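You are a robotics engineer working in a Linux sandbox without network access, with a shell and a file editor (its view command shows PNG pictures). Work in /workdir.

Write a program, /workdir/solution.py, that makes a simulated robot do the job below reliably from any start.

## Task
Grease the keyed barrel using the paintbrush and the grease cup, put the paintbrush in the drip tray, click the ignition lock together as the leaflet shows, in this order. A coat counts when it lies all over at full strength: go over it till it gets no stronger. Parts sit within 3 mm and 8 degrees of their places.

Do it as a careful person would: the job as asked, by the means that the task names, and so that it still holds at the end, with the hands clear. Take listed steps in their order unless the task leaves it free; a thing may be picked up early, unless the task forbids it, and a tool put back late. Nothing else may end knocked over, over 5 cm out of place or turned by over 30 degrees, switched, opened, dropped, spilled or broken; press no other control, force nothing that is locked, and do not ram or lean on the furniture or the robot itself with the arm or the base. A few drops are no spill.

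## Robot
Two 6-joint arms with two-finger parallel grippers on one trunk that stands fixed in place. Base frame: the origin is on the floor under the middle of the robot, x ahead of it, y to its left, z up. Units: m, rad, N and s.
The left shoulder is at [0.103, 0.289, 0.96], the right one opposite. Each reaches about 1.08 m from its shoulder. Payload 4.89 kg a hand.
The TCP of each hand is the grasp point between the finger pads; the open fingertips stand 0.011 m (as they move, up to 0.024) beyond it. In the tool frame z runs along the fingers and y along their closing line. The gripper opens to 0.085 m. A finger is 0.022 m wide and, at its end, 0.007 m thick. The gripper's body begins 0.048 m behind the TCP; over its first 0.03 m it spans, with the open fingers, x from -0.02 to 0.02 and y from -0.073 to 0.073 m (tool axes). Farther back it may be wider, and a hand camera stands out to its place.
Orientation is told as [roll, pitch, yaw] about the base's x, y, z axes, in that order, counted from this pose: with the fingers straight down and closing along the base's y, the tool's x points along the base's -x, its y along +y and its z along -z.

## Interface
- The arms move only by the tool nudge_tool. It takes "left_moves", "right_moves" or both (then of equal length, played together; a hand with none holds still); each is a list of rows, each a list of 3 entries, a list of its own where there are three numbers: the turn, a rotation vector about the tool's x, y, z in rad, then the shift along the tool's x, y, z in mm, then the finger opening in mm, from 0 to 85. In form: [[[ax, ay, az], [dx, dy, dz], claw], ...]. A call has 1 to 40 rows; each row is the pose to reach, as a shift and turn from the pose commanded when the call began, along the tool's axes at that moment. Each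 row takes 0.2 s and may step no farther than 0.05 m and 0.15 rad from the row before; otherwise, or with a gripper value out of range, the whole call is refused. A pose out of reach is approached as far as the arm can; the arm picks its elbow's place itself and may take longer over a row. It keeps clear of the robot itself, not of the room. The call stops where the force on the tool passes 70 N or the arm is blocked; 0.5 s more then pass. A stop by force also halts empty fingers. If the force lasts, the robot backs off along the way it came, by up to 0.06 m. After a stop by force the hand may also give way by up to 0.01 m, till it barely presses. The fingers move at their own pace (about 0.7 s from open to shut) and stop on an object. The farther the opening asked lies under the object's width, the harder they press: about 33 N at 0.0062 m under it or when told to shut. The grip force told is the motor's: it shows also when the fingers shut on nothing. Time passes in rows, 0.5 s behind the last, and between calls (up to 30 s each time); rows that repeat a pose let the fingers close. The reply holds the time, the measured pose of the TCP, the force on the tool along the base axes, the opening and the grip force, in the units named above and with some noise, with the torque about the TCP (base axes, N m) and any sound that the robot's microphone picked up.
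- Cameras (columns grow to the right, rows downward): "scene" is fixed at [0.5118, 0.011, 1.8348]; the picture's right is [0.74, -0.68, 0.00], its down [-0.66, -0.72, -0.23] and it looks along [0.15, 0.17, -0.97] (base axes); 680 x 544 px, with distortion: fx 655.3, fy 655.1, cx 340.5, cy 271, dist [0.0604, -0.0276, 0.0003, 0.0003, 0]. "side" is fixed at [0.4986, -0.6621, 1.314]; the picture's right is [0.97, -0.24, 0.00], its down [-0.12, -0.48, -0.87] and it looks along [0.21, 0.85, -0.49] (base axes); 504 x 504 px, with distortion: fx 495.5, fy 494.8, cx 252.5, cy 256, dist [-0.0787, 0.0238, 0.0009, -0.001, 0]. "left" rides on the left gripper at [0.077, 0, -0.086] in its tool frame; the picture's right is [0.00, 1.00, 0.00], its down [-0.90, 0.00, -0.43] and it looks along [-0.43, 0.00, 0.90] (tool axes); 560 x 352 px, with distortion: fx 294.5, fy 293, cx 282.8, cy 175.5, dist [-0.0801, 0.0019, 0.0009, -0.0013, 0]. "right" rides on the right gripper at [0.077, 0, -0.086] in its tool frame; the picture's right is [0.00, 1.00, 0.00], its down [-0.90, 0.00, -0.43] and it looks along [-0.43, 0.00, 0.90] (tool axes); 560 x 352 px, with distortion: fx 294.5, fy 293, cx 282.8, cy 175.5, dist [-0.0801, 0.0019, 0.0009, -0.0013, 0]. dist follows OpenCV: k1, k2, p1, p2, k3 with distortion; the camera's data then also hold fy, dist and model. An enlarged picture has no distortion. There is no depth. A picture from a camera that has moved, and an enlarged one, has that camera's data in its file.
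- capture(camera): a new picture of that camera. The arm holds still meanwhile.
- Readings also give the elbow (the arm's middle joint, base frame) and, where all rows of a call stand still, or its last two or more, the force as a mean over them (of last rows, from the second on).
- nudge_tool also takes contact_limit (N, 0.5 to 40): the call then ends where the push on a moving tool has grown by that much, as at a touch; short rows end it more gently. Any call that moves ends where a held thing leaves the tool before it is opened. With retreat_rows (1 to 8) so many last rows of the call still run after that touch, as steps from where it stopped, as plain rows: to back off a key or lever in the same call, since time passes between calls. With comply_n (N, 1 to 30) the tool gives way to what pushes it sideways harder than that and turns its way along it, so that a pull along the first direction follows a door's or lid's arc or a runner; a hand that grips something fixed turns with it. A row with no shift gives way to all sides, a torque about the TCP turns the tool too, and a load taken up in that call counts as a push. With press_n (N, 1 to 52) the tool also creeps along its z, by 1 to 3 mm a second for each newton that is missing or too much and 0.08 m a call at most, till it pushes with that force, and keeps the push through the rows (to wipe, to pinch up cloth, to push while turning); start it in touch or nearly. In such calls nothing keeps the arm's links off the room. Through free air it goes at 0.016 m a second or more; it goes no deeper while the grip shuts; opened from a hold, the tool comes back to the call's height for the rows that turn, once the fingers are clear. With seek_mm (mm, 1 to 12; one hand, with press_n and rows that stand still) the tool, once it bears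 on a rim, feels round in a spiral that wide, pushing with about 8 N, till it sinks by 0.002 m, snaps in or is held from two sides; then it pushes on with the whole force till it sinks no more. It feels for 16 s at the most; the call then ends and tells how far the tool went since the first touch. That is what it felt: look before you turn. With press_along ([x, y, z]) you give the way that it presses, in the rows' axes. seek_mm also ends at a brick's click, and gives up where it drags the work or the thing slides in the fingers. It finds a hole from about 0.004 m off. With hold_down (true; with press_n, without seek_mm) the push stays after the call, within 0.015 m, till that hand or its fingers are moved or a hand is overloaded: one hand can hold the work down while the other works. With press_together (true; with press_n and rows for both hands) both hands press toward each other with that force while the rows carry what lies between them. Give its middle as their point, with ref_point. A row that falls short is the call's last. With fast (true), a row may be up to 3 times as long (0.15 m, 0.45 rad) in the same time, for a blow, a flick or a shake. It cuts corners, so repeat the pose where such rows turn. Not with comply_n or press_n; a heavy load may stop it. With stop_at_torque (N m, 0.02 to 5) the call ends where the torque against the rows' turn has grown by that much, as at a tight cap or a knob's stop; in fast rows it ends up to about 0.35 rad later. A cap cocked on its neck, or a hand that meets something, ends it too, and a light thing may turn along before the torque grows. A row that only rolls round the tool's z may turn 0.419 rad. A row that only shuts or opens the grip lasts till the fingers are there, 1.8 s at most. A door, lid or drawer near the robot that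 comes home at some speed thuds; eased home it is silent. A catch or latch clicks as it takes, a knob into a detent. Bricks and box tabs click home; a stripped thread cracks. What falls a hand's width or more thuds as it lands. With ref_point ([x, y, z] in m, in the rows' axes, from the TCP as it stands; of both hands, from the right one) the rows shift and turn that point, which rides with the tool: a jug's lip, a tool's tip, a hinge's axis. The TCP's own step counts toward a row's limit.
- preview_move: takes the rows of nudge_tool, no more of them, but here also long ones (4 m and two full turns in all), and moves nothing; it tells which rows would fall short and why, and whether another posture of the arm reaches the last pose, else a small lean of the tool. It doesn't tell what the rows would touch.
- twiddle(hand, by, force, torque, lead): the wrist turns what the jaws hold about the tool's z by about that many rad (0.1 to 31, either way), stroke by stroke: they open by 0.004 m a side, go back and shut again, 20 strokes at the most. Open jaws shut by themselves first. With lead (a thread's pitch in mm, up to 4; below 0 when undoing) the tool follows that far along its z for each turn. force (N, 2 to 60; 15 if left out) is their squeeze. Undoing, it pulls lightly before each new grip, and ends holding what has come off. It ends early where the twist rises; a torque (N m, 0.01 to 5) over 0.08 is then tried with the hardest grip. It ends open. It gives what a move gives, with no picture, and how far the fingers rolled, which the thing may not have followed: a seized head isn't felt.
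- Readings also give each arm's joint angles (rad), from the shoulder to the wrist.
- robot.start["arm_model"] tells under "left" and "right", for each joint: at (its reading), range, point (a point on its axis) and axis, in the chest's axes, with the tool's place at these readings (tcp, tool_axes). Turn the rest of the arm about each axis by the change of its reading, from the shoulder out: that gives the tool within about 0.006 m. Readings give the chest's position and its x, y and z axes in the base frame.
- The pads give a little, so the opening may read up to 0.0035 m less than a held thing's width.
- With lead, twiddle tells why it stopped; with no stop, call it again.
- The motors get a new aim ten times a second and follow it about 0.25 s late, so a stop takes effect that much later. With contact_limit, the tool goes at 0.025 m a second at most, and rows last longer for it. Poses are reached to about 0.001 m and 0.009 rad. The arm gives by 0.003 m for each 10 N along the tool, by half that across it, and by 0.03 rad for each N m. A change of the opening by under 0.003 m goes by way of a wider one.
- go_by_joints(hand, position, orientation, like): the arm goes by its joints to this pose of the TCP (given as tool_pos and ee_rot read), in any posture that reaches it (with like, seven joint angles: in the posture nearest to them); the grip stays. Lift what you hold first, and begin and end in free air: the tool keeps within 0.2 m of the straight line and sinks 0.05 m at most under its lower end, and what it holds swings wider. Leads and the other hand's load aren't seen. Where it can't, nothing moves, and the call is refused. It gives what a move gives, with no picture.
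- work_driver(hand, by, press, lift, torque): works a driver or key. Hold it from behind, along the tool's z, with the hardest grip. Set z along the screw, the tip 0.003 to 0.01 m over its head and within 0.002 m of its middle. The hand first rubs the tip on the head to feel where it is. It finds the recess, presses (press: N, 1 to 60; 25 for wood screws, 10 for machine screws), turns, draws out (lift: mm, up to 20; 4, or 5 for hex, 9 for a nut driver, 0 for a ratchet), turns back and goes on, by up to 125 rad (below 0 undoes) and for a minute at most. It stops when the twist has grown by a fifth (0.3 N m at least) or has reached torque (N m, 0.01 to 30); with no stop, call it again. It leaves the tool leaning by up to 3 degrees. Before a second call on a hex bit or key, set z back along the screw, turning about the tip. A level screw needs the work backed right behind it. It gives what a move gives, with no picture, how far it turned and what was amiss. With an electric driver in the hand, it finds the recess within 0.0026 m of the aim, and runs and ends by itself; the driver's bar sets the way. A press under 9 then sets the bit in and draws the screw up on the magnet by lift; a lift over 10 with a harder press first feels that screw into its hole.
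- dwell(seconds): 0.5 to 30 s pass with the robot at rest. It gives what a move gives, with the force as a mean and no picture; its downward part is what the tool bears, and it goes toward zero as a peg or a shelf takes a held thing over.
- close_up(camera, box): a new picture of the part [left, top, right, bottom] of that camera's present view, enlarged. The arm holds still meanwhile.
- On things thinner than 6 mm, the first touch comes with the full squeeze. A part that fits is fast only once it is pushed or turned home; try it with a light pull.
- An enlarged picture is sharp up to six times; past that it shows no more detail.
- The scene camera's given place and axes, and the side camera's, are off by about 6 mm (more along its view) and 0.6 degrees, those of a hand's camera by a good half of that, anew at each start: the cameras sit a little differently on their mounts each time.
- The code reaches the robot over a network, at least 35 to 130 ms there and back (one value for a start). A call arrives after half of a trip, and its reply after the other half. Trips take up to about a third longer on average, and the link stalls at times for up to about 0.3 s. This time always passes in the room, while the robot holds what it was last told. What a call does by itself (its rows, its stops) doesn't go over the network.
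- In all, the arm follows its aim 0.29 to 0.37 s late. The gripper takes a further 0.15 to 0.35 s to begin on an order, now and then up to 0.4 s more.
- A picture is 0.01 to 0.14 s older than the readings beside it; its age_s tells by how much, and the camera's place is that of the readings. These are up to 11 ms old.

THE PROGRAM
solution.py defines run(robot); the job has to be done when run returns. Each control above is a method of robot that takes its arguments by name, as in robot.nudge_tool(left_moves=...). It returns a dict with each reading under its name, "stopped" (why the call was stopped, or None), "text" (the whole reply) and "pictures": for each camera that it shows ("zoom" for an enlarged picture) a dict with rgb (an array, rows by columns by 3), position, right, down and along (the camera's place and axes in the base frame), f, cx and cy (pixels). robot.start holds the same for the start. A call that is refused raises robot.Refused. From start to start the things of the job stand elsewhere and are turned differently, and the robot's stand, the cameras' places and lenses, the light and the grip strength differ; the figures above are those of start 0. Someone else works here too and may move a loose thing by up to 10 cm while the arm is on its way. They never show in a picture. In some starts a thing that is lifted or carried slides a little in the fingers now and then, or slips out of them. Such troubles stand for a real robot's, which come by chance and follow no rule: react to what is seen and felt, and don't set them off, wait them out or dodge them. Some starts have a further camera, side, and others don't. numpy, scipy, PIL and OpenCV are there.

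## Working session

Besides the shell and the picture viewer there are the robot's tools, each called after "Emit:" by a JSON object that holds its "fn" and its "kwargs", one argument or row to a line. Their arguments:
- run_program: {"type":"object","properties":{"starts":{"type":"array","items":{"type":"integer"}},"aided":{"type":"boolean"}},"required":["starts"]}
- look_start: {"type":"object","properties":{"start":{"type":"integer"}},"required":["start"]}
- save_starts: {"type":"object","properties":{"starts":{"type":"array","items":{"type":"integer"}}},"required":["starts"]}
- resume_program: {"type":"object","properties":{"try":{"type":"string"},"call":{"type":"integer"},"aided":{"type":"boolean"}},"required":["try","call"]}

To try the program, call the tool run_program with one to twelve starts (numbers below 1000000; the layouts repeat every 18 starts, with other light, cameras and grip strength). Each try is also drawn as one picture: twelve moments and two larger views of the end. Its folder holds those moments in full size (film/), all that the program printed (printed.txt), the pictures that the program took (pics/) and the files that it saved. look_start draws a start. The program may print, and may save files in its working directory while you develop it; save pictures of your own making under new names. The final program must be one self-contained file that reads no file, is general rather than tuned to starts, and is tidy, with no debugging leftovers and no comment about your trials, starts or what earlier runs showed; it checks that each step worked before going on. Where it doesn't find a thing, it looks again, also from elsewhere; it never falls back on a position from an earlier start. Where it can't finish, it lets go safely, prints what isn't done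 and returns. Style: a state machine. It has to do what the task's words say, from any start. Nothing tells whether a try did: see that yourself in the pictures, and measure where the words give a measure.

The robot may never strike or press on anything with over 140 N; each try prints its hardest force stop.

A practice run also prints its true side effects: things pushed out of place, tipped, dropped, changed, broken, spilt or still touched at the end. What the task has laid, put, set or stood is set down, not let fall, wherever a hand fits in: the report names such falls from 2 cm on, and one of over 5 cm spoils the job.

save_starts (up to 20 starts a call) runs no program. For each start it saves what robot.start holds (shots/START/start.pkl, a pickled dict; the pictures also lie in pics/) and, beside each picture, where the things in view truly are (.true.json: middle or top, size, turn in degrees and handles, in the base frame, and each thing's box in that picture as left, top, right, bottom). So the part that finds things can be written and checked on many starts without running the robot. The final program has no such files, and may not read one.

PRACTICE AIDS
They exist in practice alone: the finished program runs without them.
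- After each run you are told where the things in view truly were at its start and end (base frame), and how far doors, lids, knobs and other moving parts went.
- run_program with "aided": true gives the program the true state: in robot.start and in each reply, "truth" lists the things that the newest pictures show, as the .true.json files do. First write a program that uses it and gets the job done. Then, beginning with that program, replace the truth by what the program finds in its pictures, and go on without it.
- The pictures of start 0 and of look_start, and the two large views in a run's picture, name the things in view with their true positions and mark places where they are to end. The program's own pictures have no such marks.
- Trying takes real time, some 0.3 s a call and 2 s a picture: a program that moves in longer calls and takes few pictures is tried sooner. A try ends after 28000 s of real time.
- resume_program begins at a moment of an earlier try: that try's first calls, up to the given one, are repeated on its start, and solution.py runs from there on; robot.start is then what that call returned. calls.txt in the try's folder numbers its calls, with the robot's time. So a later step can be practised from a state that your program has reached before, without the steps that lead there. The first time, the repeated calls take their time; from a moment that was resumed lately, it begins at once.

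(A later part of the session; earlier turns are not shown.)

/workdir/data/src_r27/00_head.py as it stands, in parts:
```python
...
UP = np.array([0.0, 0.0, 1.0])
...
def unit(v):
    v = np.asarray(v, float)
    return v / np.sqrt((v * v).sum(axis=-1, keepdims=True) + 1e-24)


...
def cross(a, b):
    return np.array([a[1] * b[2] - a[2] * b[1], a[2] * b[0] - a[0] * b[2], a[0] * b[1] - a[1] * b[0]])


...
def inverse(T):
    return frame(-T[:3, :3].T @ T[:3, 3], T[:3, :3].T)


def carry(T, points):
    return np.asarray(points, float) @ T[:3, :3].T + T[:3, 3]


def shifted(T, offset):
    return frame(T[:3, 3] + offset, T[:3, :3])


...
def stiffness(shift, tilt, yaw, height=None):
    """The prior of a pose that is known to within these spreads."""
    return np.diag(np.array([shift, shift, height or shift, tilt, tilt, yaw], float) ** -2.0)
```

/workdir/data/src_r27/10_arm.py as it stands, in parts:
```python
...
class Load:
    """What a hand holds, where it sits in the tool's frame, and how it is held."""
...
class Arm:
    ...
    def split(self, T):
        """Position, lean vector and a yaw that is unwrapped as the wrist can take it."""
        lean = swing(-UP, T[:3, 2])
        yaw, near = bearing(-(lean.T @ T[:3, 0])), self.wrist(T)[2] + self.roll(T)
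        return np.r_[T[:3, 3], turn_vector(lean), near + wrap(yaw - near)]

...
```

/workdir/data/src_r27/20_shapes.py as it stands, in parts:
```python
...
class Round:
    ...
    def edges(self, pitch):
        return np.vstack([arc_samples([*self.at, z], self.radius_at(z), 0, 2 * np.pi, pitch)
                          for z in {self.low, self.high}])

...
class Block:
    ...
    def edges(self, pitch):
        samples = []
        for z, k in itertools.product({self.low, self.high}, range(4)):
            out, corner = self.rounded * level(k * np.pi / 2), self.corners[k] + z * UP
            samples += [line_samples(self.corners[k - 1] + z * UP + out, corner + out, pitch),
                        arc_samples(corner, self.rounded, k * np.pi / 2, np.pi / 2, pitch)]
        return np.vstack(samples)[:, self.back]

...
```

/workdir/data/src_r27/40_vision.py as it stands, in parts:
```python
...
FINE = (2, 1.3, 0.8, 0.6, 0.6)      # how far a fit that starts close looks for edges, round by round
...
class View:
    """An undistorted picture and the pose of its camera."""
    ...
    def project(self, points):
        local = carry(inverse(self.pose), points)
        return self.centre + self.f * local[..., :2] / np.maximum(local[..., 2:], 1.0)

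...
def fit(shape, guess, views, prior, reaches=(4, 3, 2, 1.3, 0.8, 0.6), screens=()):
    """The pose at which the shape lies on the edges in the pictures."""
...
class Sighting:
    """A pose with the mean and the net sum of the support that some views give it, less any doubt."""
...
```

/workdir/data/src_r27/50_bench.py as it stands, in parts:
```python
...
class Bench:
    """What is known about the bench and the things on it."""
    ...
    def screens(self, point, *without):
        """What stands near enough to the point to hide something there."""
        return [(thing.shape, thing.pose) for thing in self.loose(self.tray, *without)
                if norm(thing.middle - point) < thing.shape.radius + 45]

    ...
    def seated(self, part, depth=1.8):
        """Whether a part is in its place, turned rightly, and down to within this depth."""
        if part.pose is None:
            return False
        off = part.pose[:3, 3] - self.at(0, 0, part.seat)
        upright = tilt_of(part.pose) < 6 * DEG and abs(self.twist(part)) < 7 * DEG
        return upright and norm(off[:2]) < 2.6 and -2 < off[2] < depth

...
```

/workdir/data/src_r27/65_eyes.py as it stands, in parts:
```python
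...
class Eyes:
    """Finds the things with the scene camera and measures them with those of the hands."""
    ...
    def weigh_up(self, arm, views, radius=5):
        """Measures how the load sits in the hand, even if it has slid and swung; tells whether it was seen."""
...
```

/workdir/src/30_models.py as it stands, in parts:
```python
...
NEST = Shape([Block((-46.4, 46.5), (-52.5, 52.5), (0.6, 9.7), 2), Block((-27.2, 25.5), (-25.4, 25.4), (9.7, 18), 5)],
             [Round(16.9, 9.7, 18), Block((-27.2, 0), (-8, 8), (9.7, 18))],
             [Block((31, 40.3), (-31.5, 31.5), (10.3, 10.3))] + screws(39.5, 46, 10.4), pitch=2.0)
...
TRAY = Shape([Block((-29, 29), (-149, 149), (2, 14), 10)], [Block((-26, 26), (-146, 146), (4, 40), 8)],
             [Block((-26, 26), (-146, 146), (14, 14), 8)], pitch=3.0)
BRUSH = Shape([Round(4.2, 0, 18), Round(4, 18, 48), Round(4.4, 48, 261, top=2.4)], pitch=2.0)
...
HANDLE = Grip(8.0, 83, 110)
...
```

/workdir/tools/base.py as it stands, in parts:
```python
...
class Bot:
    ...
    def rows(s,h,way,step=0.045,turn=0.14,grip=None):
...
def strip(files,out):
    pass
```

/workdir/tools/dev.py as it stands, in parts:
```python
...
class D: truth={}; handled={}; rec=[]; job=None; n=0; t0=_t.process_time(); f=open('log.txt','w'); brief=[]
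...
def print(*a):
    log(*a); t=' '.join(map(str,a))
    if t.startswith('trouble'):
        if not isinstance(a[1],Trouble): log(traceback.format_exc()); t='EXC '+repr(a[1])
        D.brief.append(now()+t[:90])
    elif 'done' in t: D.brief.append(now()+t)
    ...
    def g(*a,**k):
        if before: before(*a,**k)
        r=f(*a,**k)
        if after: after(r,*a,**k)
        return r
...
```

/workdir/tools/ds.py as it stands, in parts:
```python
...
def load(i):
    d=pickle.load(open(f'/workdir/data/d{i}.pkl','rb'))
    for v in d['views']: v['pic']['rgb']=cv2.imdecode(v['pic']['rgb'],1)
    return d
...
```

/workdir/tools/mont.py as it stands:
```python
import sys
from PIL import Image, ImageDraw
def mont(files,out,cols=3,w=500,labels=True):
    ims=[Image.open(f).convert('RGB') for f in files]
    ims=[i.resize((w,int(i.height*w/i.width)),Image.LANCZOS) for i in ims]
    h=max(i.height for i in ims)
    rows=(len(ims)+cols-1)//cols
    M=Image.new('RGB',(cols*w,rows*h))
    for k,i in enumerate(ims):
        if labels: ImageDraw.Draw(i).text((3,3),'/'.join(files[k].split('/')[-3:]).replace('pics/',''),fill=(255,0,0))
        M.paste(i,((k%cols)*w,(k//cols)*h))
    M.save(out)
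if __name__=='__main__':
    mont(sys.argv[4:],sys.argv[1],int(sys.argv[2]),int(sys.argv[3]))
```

View /workdir/tmp/m.jpg

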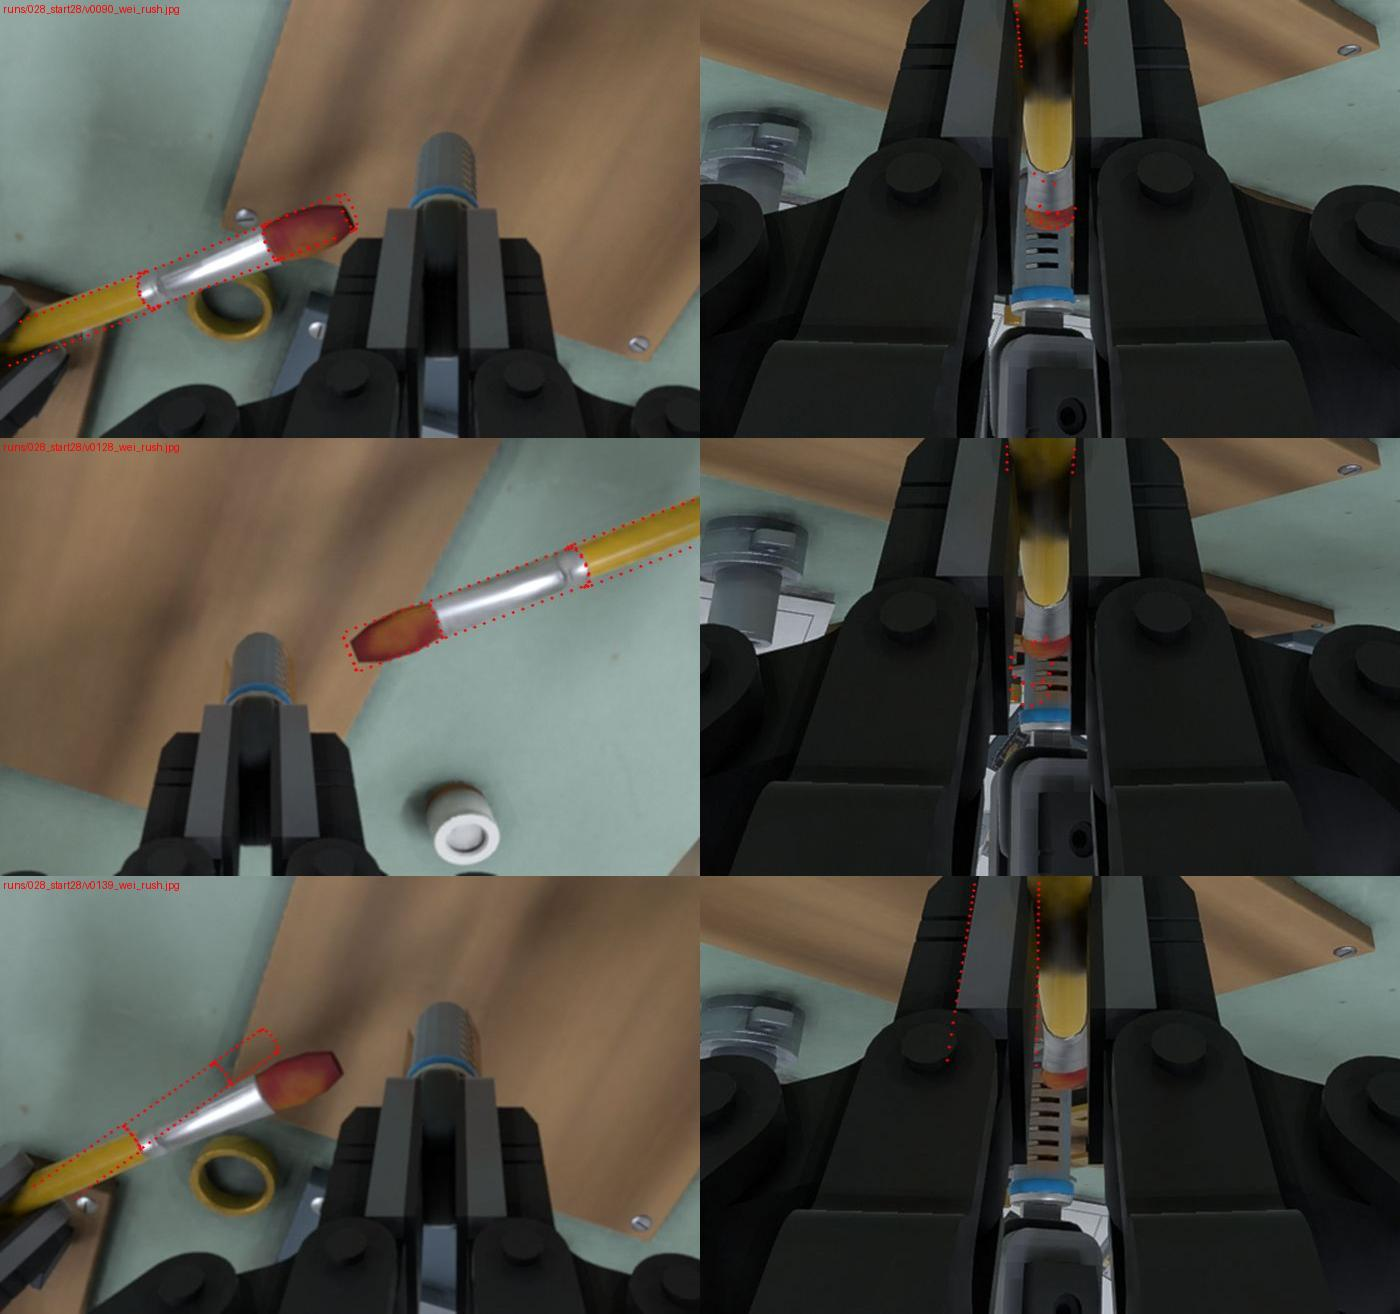

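```bash
cd /workdir; cat tmp/t30.py | head -40; grep "inspect switch base" data/r28/log25.txt | cut -c1-180; python3 tools/mont.py tmp/m.jpg 1 1300 $(ls runs/028_start25/v00*_ins_base.jpg | head -1) runs/028_start26/v0155_ref_tray.jpg runs/028_start29/v0251_ins_rush.jpg
```

```text
import sys,pickle,glob
exec(''.join(open(f).read() for f in sorted(glob.glob('/workdir/src/*.py'))))
def views(r): return [View(dict(rgb=cv2.imdecode(v['jpg'],1),f=v['f'],cx=v['cx'],cy=v['cy']),v['pose'],v['distance']) for v in r['views']]
if __name__=='__main__':
    rows=[]
    for s in (4,9):
        R=pickle.load(open(f'data/r25/rec{s}.pkl','rb')); ims=[]
        for r in R:
            if r['tag'].startswith('coat'):
                v=views(r)[0]; side=int(r['tag'][4:])
                ang,z=np.meshgrid(np.arange(-90,90,1.0)*DEG+side*np.pi/2,np.arange(34,0,-0.113))
                P=np.dstack([6.5*np.cos(ang),6.5*np.sin(ang),z])
                im=np.clip(v.colours(carry(r['pose'],P))*1.8,0,255).astype(np.uint8)
                im[::10,90]=255; ims.append(im)
        ims=ims[:6]+ims[-2:]
        rows.append(np.hstack(ims+[ims[0]*0]*(8-len(ims))))
    cv2.imwrite('tmp/m.png',np.vstack(rows)[...,::-1])
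 110.5 #41     inspect switch base [ 18.5 -47.6   9.2] t0 y174 s0.63 raw0.63 guess[ 10.8 -50.5  21.4] | err[14.8  1.4 -0.2] Tt0 Ty-77.0
 635.0 #262    inspect switch base [-139.8  250.5   -0.1] t0 y176 s0.73 raw0.73 guess[-147.5  250.4   12.9] | err[ 0.4 -0.2  0.5] Tt0 Ty86.0
```

View /workdir/tmp/m.jpg

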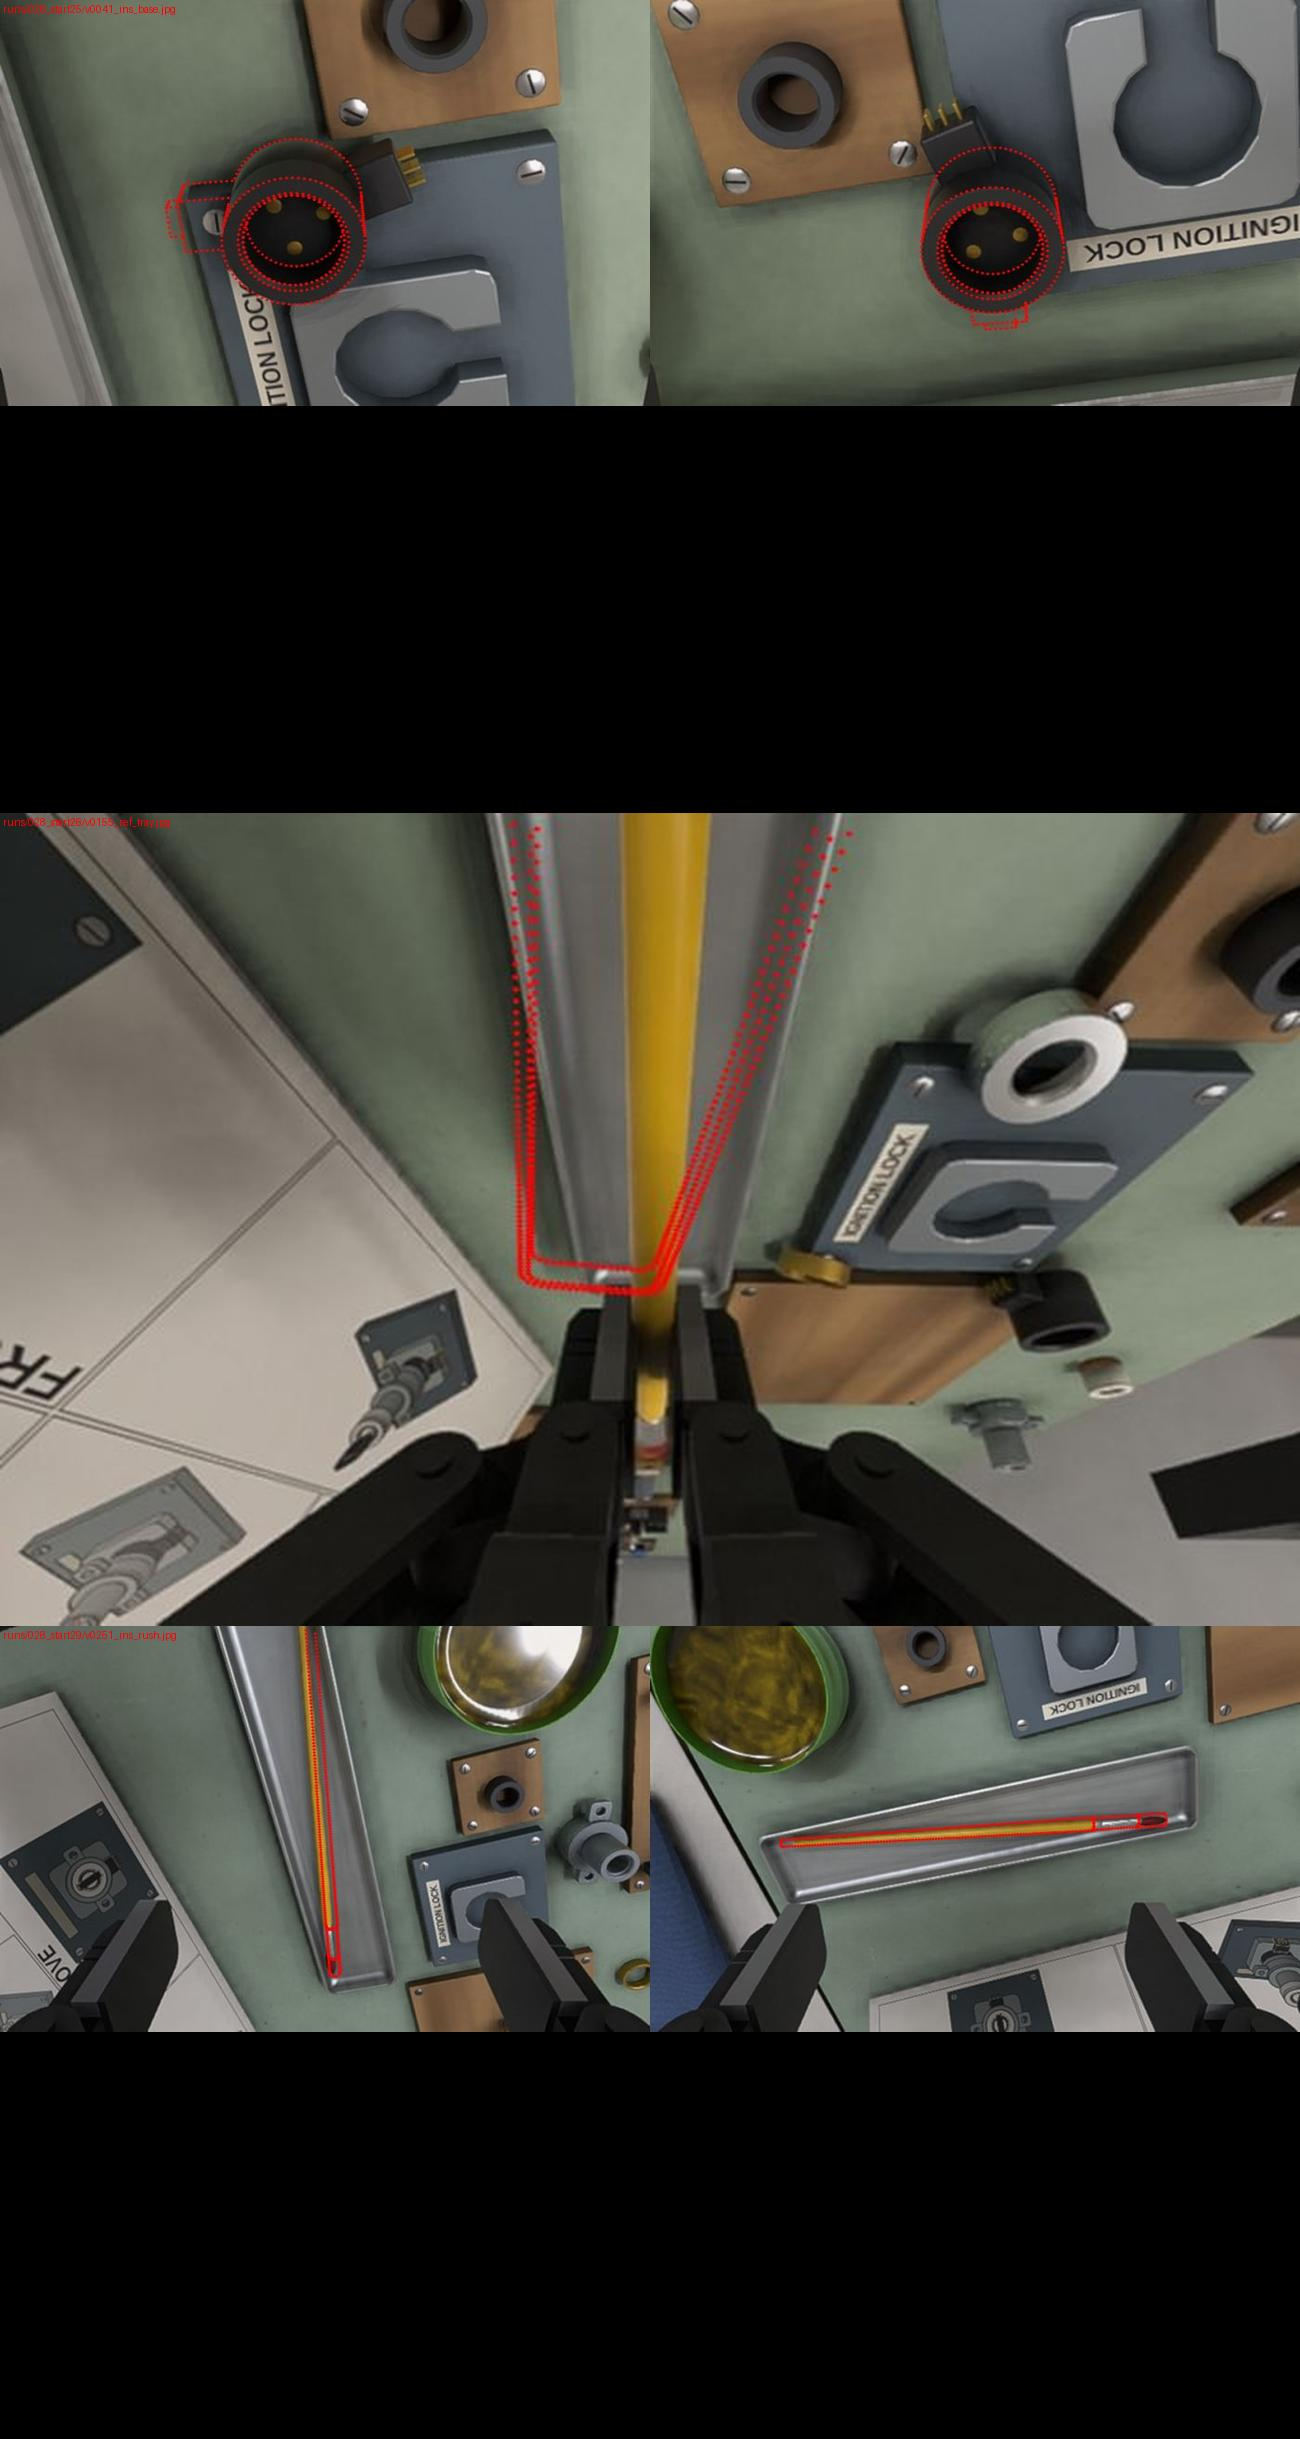

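```bash
cd /workdir; cat tmp/t32.py; ls data/r24 data/r25 data/r26; cat > tools/recs.py <<'EOF'
import sys,pickle,glob,time,types
for _f in sorted(glob.glob('/workdir/src/*.py')): exec(compile(open(_f).read(),_f,'exec'))
np.set_printoptions(precision=1,suppress=True,linewidth=200)
def views(r): return [View(dict(rgb=cv2.imdecode(v['jpg'],1),f=v['f'],cx=v['cx'],cy=v['cy']),v['pose'],v['distance']) for v in r['views']]
def recs(tags,runs='r2[6-9]',only=None):
    for f in sorted(glob.glob(f'/workdir/data/{runs}/rec*.pkl')):
        name=f.split('/')[-2]+'/'+f.split('rec')[-1][:-4]
        if only and name not in only: continue
        for r in pickle.load(open(f,'rb')):
            if any(r['tag'].startswith(t) for t in tags): yield name,r
def world(r):
    b=Bench(); b.nest=r['nest']
    for t in b.things: t.pose=r['known'][t.name]
    for p in b.parts:
        if b.seated(p): b.fitted.append(p)
        else: break
    arms=[types.SimpleNamespace(pose=p,opening=o,load=None) for p,o in r.get('arms',[])]
    th=next((t for t in b.things if t.name[-4:].strip()==r['tag'][4:]),None)
    return b,Eyes(types.SimpleNamespace(arms=arms),b,None),th
def terr(r,th,T):
    t=r['truth'].get(th.name)
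    return carry(T,th.shape.middle)-1000*np.array(t['centre']) if t and 'centre' in t else np.full(3,np.nan)
def draw(vs,items,path):
    ims=[]
    for v in vs:
        im=cv2.resize(v.rgb.astype(np.uint8),None,fx=1.25,fy=1.25,interpolation=cv2.INTER_CUBIC)
        for (sh,T,sc),col in zip(items,((255,0,0),(0,255,0),(0,255,255))):
            for u in (v.project(v.edges(sh,T,sc)[0])+.5)*1.25-.5: cv2.circle(im,(int(u[0]*8),int(u[1]*8)),7,col,-1,cv2.LINE_AA,3)
        ims.append(cv2.resize(im,(700,438)))
    im=np.hstack(ims)[...,::-1]
    if path: cv2.imwrite(path,im)
    return im
EOF
cat > tmp/t52.py <<'EOF'
exec(open('/workdir/tools/recs.py').read())
for name,r in recs(['ref_tray']):
    b,E,th=world(r); vs=views(r); g=r['guess']; sc=E.screens(th.middle,th)+[(NEST,b.nest)]
    s0=Sighting(TRAY,g,vs,sc); T=fit(TRAY,g,vs,stiffness(1,0.002,0.005,0.3),FINE,sc); s1=Sighting(TRAY,T,vs,sc)
    offs=[]
    for off in ((20,0,0),(-25,10,0),(0,40,0),(0,-50,0),(10,70,0)):
        G=shifted(g,off); offs.append(Sighting(TRAY,fit(TRAY,G,vs,stiffness(1,0.002,0.005,0.3),FINE,sc),vs,sc).score)
    print(name,r['n'],f's0 {s0.score:.2f} s1 {s1.score:.2f}',terr(r,th,g),terr(r,th,T),np.round(100*np.array(offs)))
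EOF
python3 tmp/t52.py
```

```text
import sys,time; sys.path.insert(0,'/workdir/tmp')
from t30 import *
np.set_printoptions(precision=1,suppress=True,linewidth=200)
NAMES={'cup':0,'tray':1,'rush':2,'base':3,'otor':4,'ring':5,'sing':6,'cap':7,'rrel':8}
def centre_point(vs):
    A=np.zeros((3,3)); b=np.zeros(3)
    for v in vs:
        r=unit(v.on_level(v.size/2,750)-v.eye); P=np.eye(3)-np.outer(r,r); A+=P; b+=P@v.eye
    return np.linalg.solve(A,b)
FALSE=0; BLUE=int(__import__("os").environ.get("BLUE",0))
for s in sys.argv[1:]:
    R=pickle.load(open(f'data/r25/rec{s}.pkl','rb')); b=Bench(); e=Eyes(None,b,None); b.nest=R[0]['nest']; n=0
    for r in R:
        if not r['tag'].startswith('ins_'): 
            if r['tag'].startswith('wei'): b.things[NAMES[r['tag'][4:]]].pose=None
            continue
        th=b.things[NAMES[r['tag'][4:]]]; vs=views(r)
        if th not in b.parts: th.pose=r['pose']; th.score=.8; continue
        n+=1
        if n>16: break
        if norm((centre_point(vs)-1000*np.array(r["truth"][th.name]["centre"]))[:2])>40 and not FALSE: continue
        p=centre_point(vs); c=1000*np.array(r["truth"][th.name]["centre"]); p=c+(5,-4,3) if BLUE and th is b.barrel and r["truth"][th.name]["tilt"]>45 else p; t0=time.time(); old=th.pose; th.pose=None
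        bt=np.array([np.median(tint(vs[0].rgb)[...,0]),-.17,-.1])
        seen=e.identify(th,th.placed(p,np.eye(3)),vs,b.screens(p,th),bt) if 0 else None
        sp=th.spread; th.spread=(9,9,9); seen=e.identify(th,th.placed(p,np.eye(3)),vs,b.screens(p,th),bt); th.spread=sp
        t=r['truth'][th.name]; er=carry(seen.pose,th.shape.middle)-1000*np.array(t['centre']); ok=norm(er)<4
        near=norm((p-1000*np.array(t['centre']))[:2])
        print(s,r['n'],th.name[-4:],'OK ' if ok else 'BAD',f"s{seen.score:.2f} odd{b.oddness(th,seen.pose):.1f} near{near:.0f} t{tilt_of(seen.pose)/DEG:.0f}/{t['tilt']}",(f"y{wrap(2*(bearing(seen.pose[:3,0])-(t['yaw']+90)*DEG))/2/DEG:.1f} " if th.period and t['tilt']<5 else '')+str(er) if ok else '',f'{time.time()-t0:.0f}s',flush=True)
        th.pose=old
        if ok: th.pose,th.score=seen.pose,seen.score
data/r24:
s15
s16
s4

data/r25:
p0.txt
p11.txt
p12.txt
p13.txt
p14.txt
p16.txt
p2.txt
p3.txt
p4.txt
p5.txt
p6.txt
p9.txt
rec0.pkl
rec11.pkl
rec12.pkl
rec13.pkl
rec14.pkl
rec16.pkl
rec2.pkl
rec3.pkl
rec4.pkl
rec5.pkl
rec6.pkl
rec9.pkl

data/r26:
log13.txt
log4.txt
log5.txt
rec13.pkl
rec4.pkl
rec5.pkl
r26/4 159 s0 0.56 s1 0.57 [ 0.9  0.8 -1. ] [ 1.9  0.8 -1. ] [61. 41. 45. 48. 28.]
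r27/0 471 s0 0.51 s1 0.51 [ 1.1  0.2 -0.7] [ 2.4  0.1 -0.6] [43. 46. 42. 46. 34.]
r27/1 219 s0 0.64 s1 0.65 [-1.1  0.2 -0.6] [-2.1  0.5 -0.4] [13. 16. 59. 55. 49.]
r27/11 859 s0 0.49 s1 0.49 [ 0.8 -0.1 -0.9] [ 1.8  0.1 -0.9] [54. 53. 40. 40. 41.]
r27/15 164 s0 0.63 s1 0.63 [ 1.2 -1.1 -0.9] [ 1.1 -1.2 -0.9] [12.  6. 48. 57. 26.]
r27/16 233 s0 0.53 s1 0.53 [ 0.8 -0.9 -0.4] [ 0.4 -0.7 -0.3] [51. 41. 41. 45. 24.]
r27/3 242 s0 0.36 s1 0.36 [ 1.7  0.2 -0.6] [ 1.8  0.2 -0.5] [16. 20. 32. 44. 19.]
r28/20 164 s0 0.53 s1 0.54 [ 1.1  1.1 -0.9] [ 2.   1.2 -0.9] [54. 30. 48. 49. 22.]
r28/23 497 s0 0.49 s1 0.50 [-0.6 -0.2 -1. ] [-0.4  0.2 -0.9] [57. 57. 41. 44. 47.]
r28/24 716 s0 0.75 s1 0.75 [-0.9  0.4 -0.8] [-1.4  0.2 -0.7] [40.  6. 49. 45. 67.]
r28/25 158 s0 0.51 s1 0.51 [ 1.6  0.4 -0.6] [ 2.   0.5 -0.5] [53. 44. 41. 46. 34.]
r28/26 155 s0 0.51 s1 0.51 [ 1.7 -0.6 -0.8] [ 1.4 -0.5 -0.7] [54. 52. 42. 44. 35.]
r28/27 161 s0 0.47 s1 0.47 [ 1.4 -0.2 -0.4] [ 1.5 -0.3 -0.4] [43. 49. 42. 45. 32.]
r28/29 212 s0 0.53 s1 0.53 [ 1.5  0.8 -0.8] [ 2.2  0.8 -0.8] [50. 51. 43. 46. 40.]
r28/29 321 s0 0.36 s1 0.35 [-1.4  0.7 -0.7] [-1.1  0.8 -0.6] [38. 46. 26. 44. 36.]
r28/30 162 s0 0.63 s1 0.63 [ 1.1 -1.2 -0.8] [ 1.5 -1.2 -0.8] [13.  9. 50. 55. 50.]
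r28/31 165 s0 0.66 s1 0.66 [ 1.3  0.5 -0.9] [ 1.5  0.5 -0.8] [ 6.  9. 55. 56. 22.]
r28/32 348 s0 0.53 s1 0.52 [ 1.1  0.3 -0.5] [ 1.6  0.4 -0.5] [10. 45. 49. 49. 27.]
r28/35 158 s0 0.59 s1 0.61 [-0.7 -1.5 -1.1] [-1.7 -1.5 -0.9] [16. 19. 57. 57. 43.]
```

```bash
cd /workdir; cat > tmp/t53.py <<'EOF'
exec(open('/workdir/tools/recs.py').read())
import os
seat0=None; rows=[]; ims=[]
for name,r in recs(['ref_rush','wei_rush'],runs='r2[78]'):
    if r['tag']=='ref_rush': seat0=None; continue
    b,E,th=world(r); vs=views(r); hand=r['arms'][1][0]
    if seat0 is None: seat0=inverse(hand)@r['guess']
    class A:
        pose=hand; opening=r['arms'][1][1]; load=Load(th,seat0.copy(),HANDLE)
        @property
        def carried(s): return s.pose@s.load.seat
    a=A(); E.rig.arms[1]=a; g=a.carried
    scores=[]; _p=polish
    def pol(*x):
        s=_p(*x); scores.append(round(s.score,2)); return s
    globals()['polish']=pol; ok=E.weigh_up(a,vs,8); globals()['polish']=_p
    T=a.carried; d=T[:3,3]-g[:3,3]; ax=g[:3,2]; lat=unit(cross(UP,ax))
    rows.append([d@ax,d@lat,d[2],terr(r,th,T)@ax,terr(r,th,T)@lat,terr(r,th,T)[2],terr(r,th,g)@ax,terr(r,th,g)@lat,terr(r,th,g)[2]])
    print(name,r['n'],ok,scores,np.array(rows[-1]),flush=True)
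    if len(rows)%9==1: ims.append(draw(vs,[(BRUSH,T,E.screens(T[:3,3],th))],None))
R=np.array(rows); print(R.mean(0),R.std(0)); cv2.imwrite('tmp/m.jpg',np.vstack(ims[:4]))
EOF
export OMP_NUM_THREADS=1; time python3 tmp/t53.py > tmp/o1.txt; awk 'NR%3==0' tmp/o1.txt; tail -1 tmp/o1.txt
```

```text
r27/0 202 True [np.float64(0.51)] [-1.3  0.6  1.   1.  -0.1 -0.4  2.3  0.2 -0.2]
r27/0 347 True [np.float64(0.53)] [-0.5  1.3  1.2  2.3 -0.3  0.7  2.8  0.1 -0.2]
r27/0 440 True [np.float64(0.47)] [ 0.1  0.3  1.5  0.8  0.7 -1.1  0.7  0.6 -0.5]
r27/1 150 True [np.float64(0.48)] [-2.   0.1  2.1 -1.5 -1.4  1.8  0.5 -0.   0.6]
r27/1 201 True [np.float64(0.48)] [-1.1 -0.3  3.5 -0.4  0.1  0.8  0.8  0.4 -1.3]
r27/11 722 True [np.float64(0.45)] [-0.9  0.1  0.8  1.  -0.1 -1.1  2.   0.1 -1.5]
r27/11 772 True [np.float64(0.41), np.float64(0.44)] [-2.1  0.8  1.7  0.4  0.5  4.5  2.6  0.2 -2.8]
r27/13 90 True [np.float64(0.54)] [0.6 0.2 1.1 1.6 0.1 0.9 1.  0.2 1. ]
r27/13 230 True [np.float64(0.37), np.float64(0.45)] [ 2.8  1.6 -9.4  3.8  1.  -0.1  1.7 -0.4 -4.7]
r27/15 104 True [np.float64(0.57)] [-0.9 -0.9  0.4  1.4 -0.5  0.5  2.3 -0.3  0.1]
r27/16 92 True [np.float64(0.48)] [-2.8  1.2  0.3  0.3  0.4  0.1  3.2  0.1  1.3]
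r27/16 173 True [np.float64(0.42), np.float64(0.42)] [-0.8  0.6  0.5  0.9 -0.6  1.5  1.7 -0.2 -0.2]
r27/3 89 True [np.float64(0.5)] [-0.4  1.   1.9  1.6  0.5  0.9  2.   0.6  1.6]
r27/3 181 True [np.float64(0.36), np.float64(0.38)] [-7.8 -0.3  6.1 -5.2 -1.6  2.   2.7 -0.2 -0.1]
r28/20 132 True [np.float64(0.51)] [-1.5 -1.1 -0.2  0.5  0.   0.5  2.1  0.   0.4]
r28/23 172 True [np.float64(0.51)] [ 0.  -0.9  0.9  2.2  0.6 -1.   2.2  0.1 -0.7]
r28/23 322 True [np.float64(0.52)] [-0.9  0.7  1.9  0.8  0.5 -0.8  1.8  0.5  0.2]
r28/23 439 True [np.float64(0.53)] [-0.8  0.2  1.4  0.2  0.5 -1.8  1.   0.4 -0.9]
r28/24 179 True [np.float64(0.51)] [ 0.4  0.9  1.6  1.  -0.7 -0.7  0.7  0.1  0.1]
r28/24 298 True [np.float64(0.47)] [-1.5  1.3  2.1 -0.4 -0.6  0.4  1.1  0.1 -0.4]
r28/24 472 True [np.float64(0.46)] [-1.5 -0.2  3.5  1.1 -0.6  2.2  2.6 -0.5 -1.7]
r28/24 576 True [np.float64(0.43), np.float64(0.41)] [ 2.   0.2  2.1 -0.5 -0.2 -2.8 -2.4 -0.1 -1.4]
r28/24 697 True [np.float64(0.28), np.float64(0.35)] [ 2.6  2.   9.9  0.7  1.7 -8.7 -0.6 -0.1 -0.1]
r28/25 128 True [np.float64(0.52)] [-2.8  1.3 -0.8 -0.1  0.8  0.4  2.7  0.5 -0.3]
r28/26 97 True [np.float64(0.5)] [ 0.1  1.1  1.1  1.8 -0.9  1.2  1.7 -0.2 -0. ]
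r28/27 91 True [np.float64(0.48)] [-0.5 -0.9  0.1  2.2  0.1  0.4  2.7 -0.2  0. ]
r28/27 143 True [np.float64(0.41), np.float64(0.41)] [-2.   2.   5.7 -0.2  0.6  4.1  1.8 -0.1 -0.8]
r28/28 128 True [np.float64(0.42), np.float64(0.42)] [-3.1  4.6  5.8 -1.  -1.2  3.1  2.2 -0.1 -1.8]
r28/29 152 True [np.float64(0.47)] [-0.5 -0.   0.8  1.3  0.8  0.   1.8 -0.2  1.9]
r28/30 90 True [np.float64(0.54)] [ 0.1  0.   1.9  0.6  0.8  2.2  0.5 -0.1  0.4]
r28/30 142 True [np.float64(0.55)] [ 0.8  0.9  1.3  1.3  0.2  2.1  0.4 -0.4 -0.2]
r28/31 133 True [np.float64(0.49)] [ 0.  -0.2 -0.9  1.5  0.2  1.   1.5 -0.1  0.8]
r28/32 100 True [np.float64(0.52)] [-0.6 -1.4  2.1  0.9  0.6  0.3  1.6  0.1  0.9]
r28/32 243 True [np.float64(0.42), np.float64(0.41)] [ 6.   1.1  1.7  3.2  0.4 -2.2 -2.8  0.3 -0.1]
r28/35 91 True [np.float64(0.54)] [-0.9  0.1  2.5 -0.3 -0.4 -0.7  0.6  0.4  0. ]
r28/35 140 True [np.float64(0.52)] [-0.6 -0.1  2.6 -0.3 -1.  -1.1  0.4 -0.6 -0.2]
[-0.6  0.4  1.3  0.8  0.1  0.4  1.5 -0.  -0.3] [1.4 1.1 2.3 1.4 0.7 2.3 1.2 0.3 1.1]
real	1m26.554s
user	1m25.825s
sys	0m0.385s
```

```bash
cd /workdir; ls; wc -l src/*; cat tools/build.sh; ls data data/r28 runs 2>/dev/null | head -80
```

```text
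data
pics
runs
shots
solution.py
src
start0
tmp
tools
   105 src/00_head.py
   195 src/10_arm.py
   140 src/20_shapes.py
   198 src/30_models.py
   282 src/40_vision.py
    71 src/45_rig.py
   163 src/50_bench.py
   219 src/55_plan.py
    60 src/60_pilot.py
   242 src/65_eyes.py
   176 src/70_hands.py
   133 src/75_painter.py
   124 src/80_job.py
  2108 total
#!/bin/bash
cd /workdir; cat src/*.py "$@" > solution.py; python3 -m pyflakes solution.py 2>/dev/null; python3 -c "compile(open('solution.py').read(),'s','exec')"
data:
cal0.pkl
cal1.pkl
cal10.pkl
cal11.pkl
cal12.pkl
cal13.pkl
cal14.pkl
cal15.pkl
cal16.pkl
cal17.pkl
cal2.pkl
cal3.pkl
cal4.pkl
cal5.pkl
cal6.pkl
cal7.pkl
cal8.pkl
cal9.pkl
close0.pkl
close1.pkl
close10.pkl
close11.pkl
close12.pkl
close13.pkl
close14.pkl
close15.pkl
close16.pkl
close17.pkl
close2.pkl
close3.pkl
close4.pkl
close5.pkl
close6.pkl
close7.pkl
close8.pkl
close9.pkl
d0.pkl
d1.pkl
d10.pkl
d11.pkl
d12.pkl
d13.pkl
d14.pkl
d15.pkl
d16.pkl
d17.pkl
d2.pkl
d3.pkl
d4.pkl
d5.pkl
d6.pkl
d7.pkl
d8.pkl
d9.pkl
hand.pkl
mosaics.pkl
r24
r25
r26
r27
r28
scan0.pkl
scan1.pkl
scan10.pkl
scan11.pkl
scan12.pkl
scan13.pkl
scan14.pkl
scan15.pkl
scan16.pkl
scan17.pkl
scan2.pkl
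scan3.pkl
scan4.pkl
scan5.pkl
scan6.pkl
scan7.pkl
scan8.pkl
scan9.pkl
```

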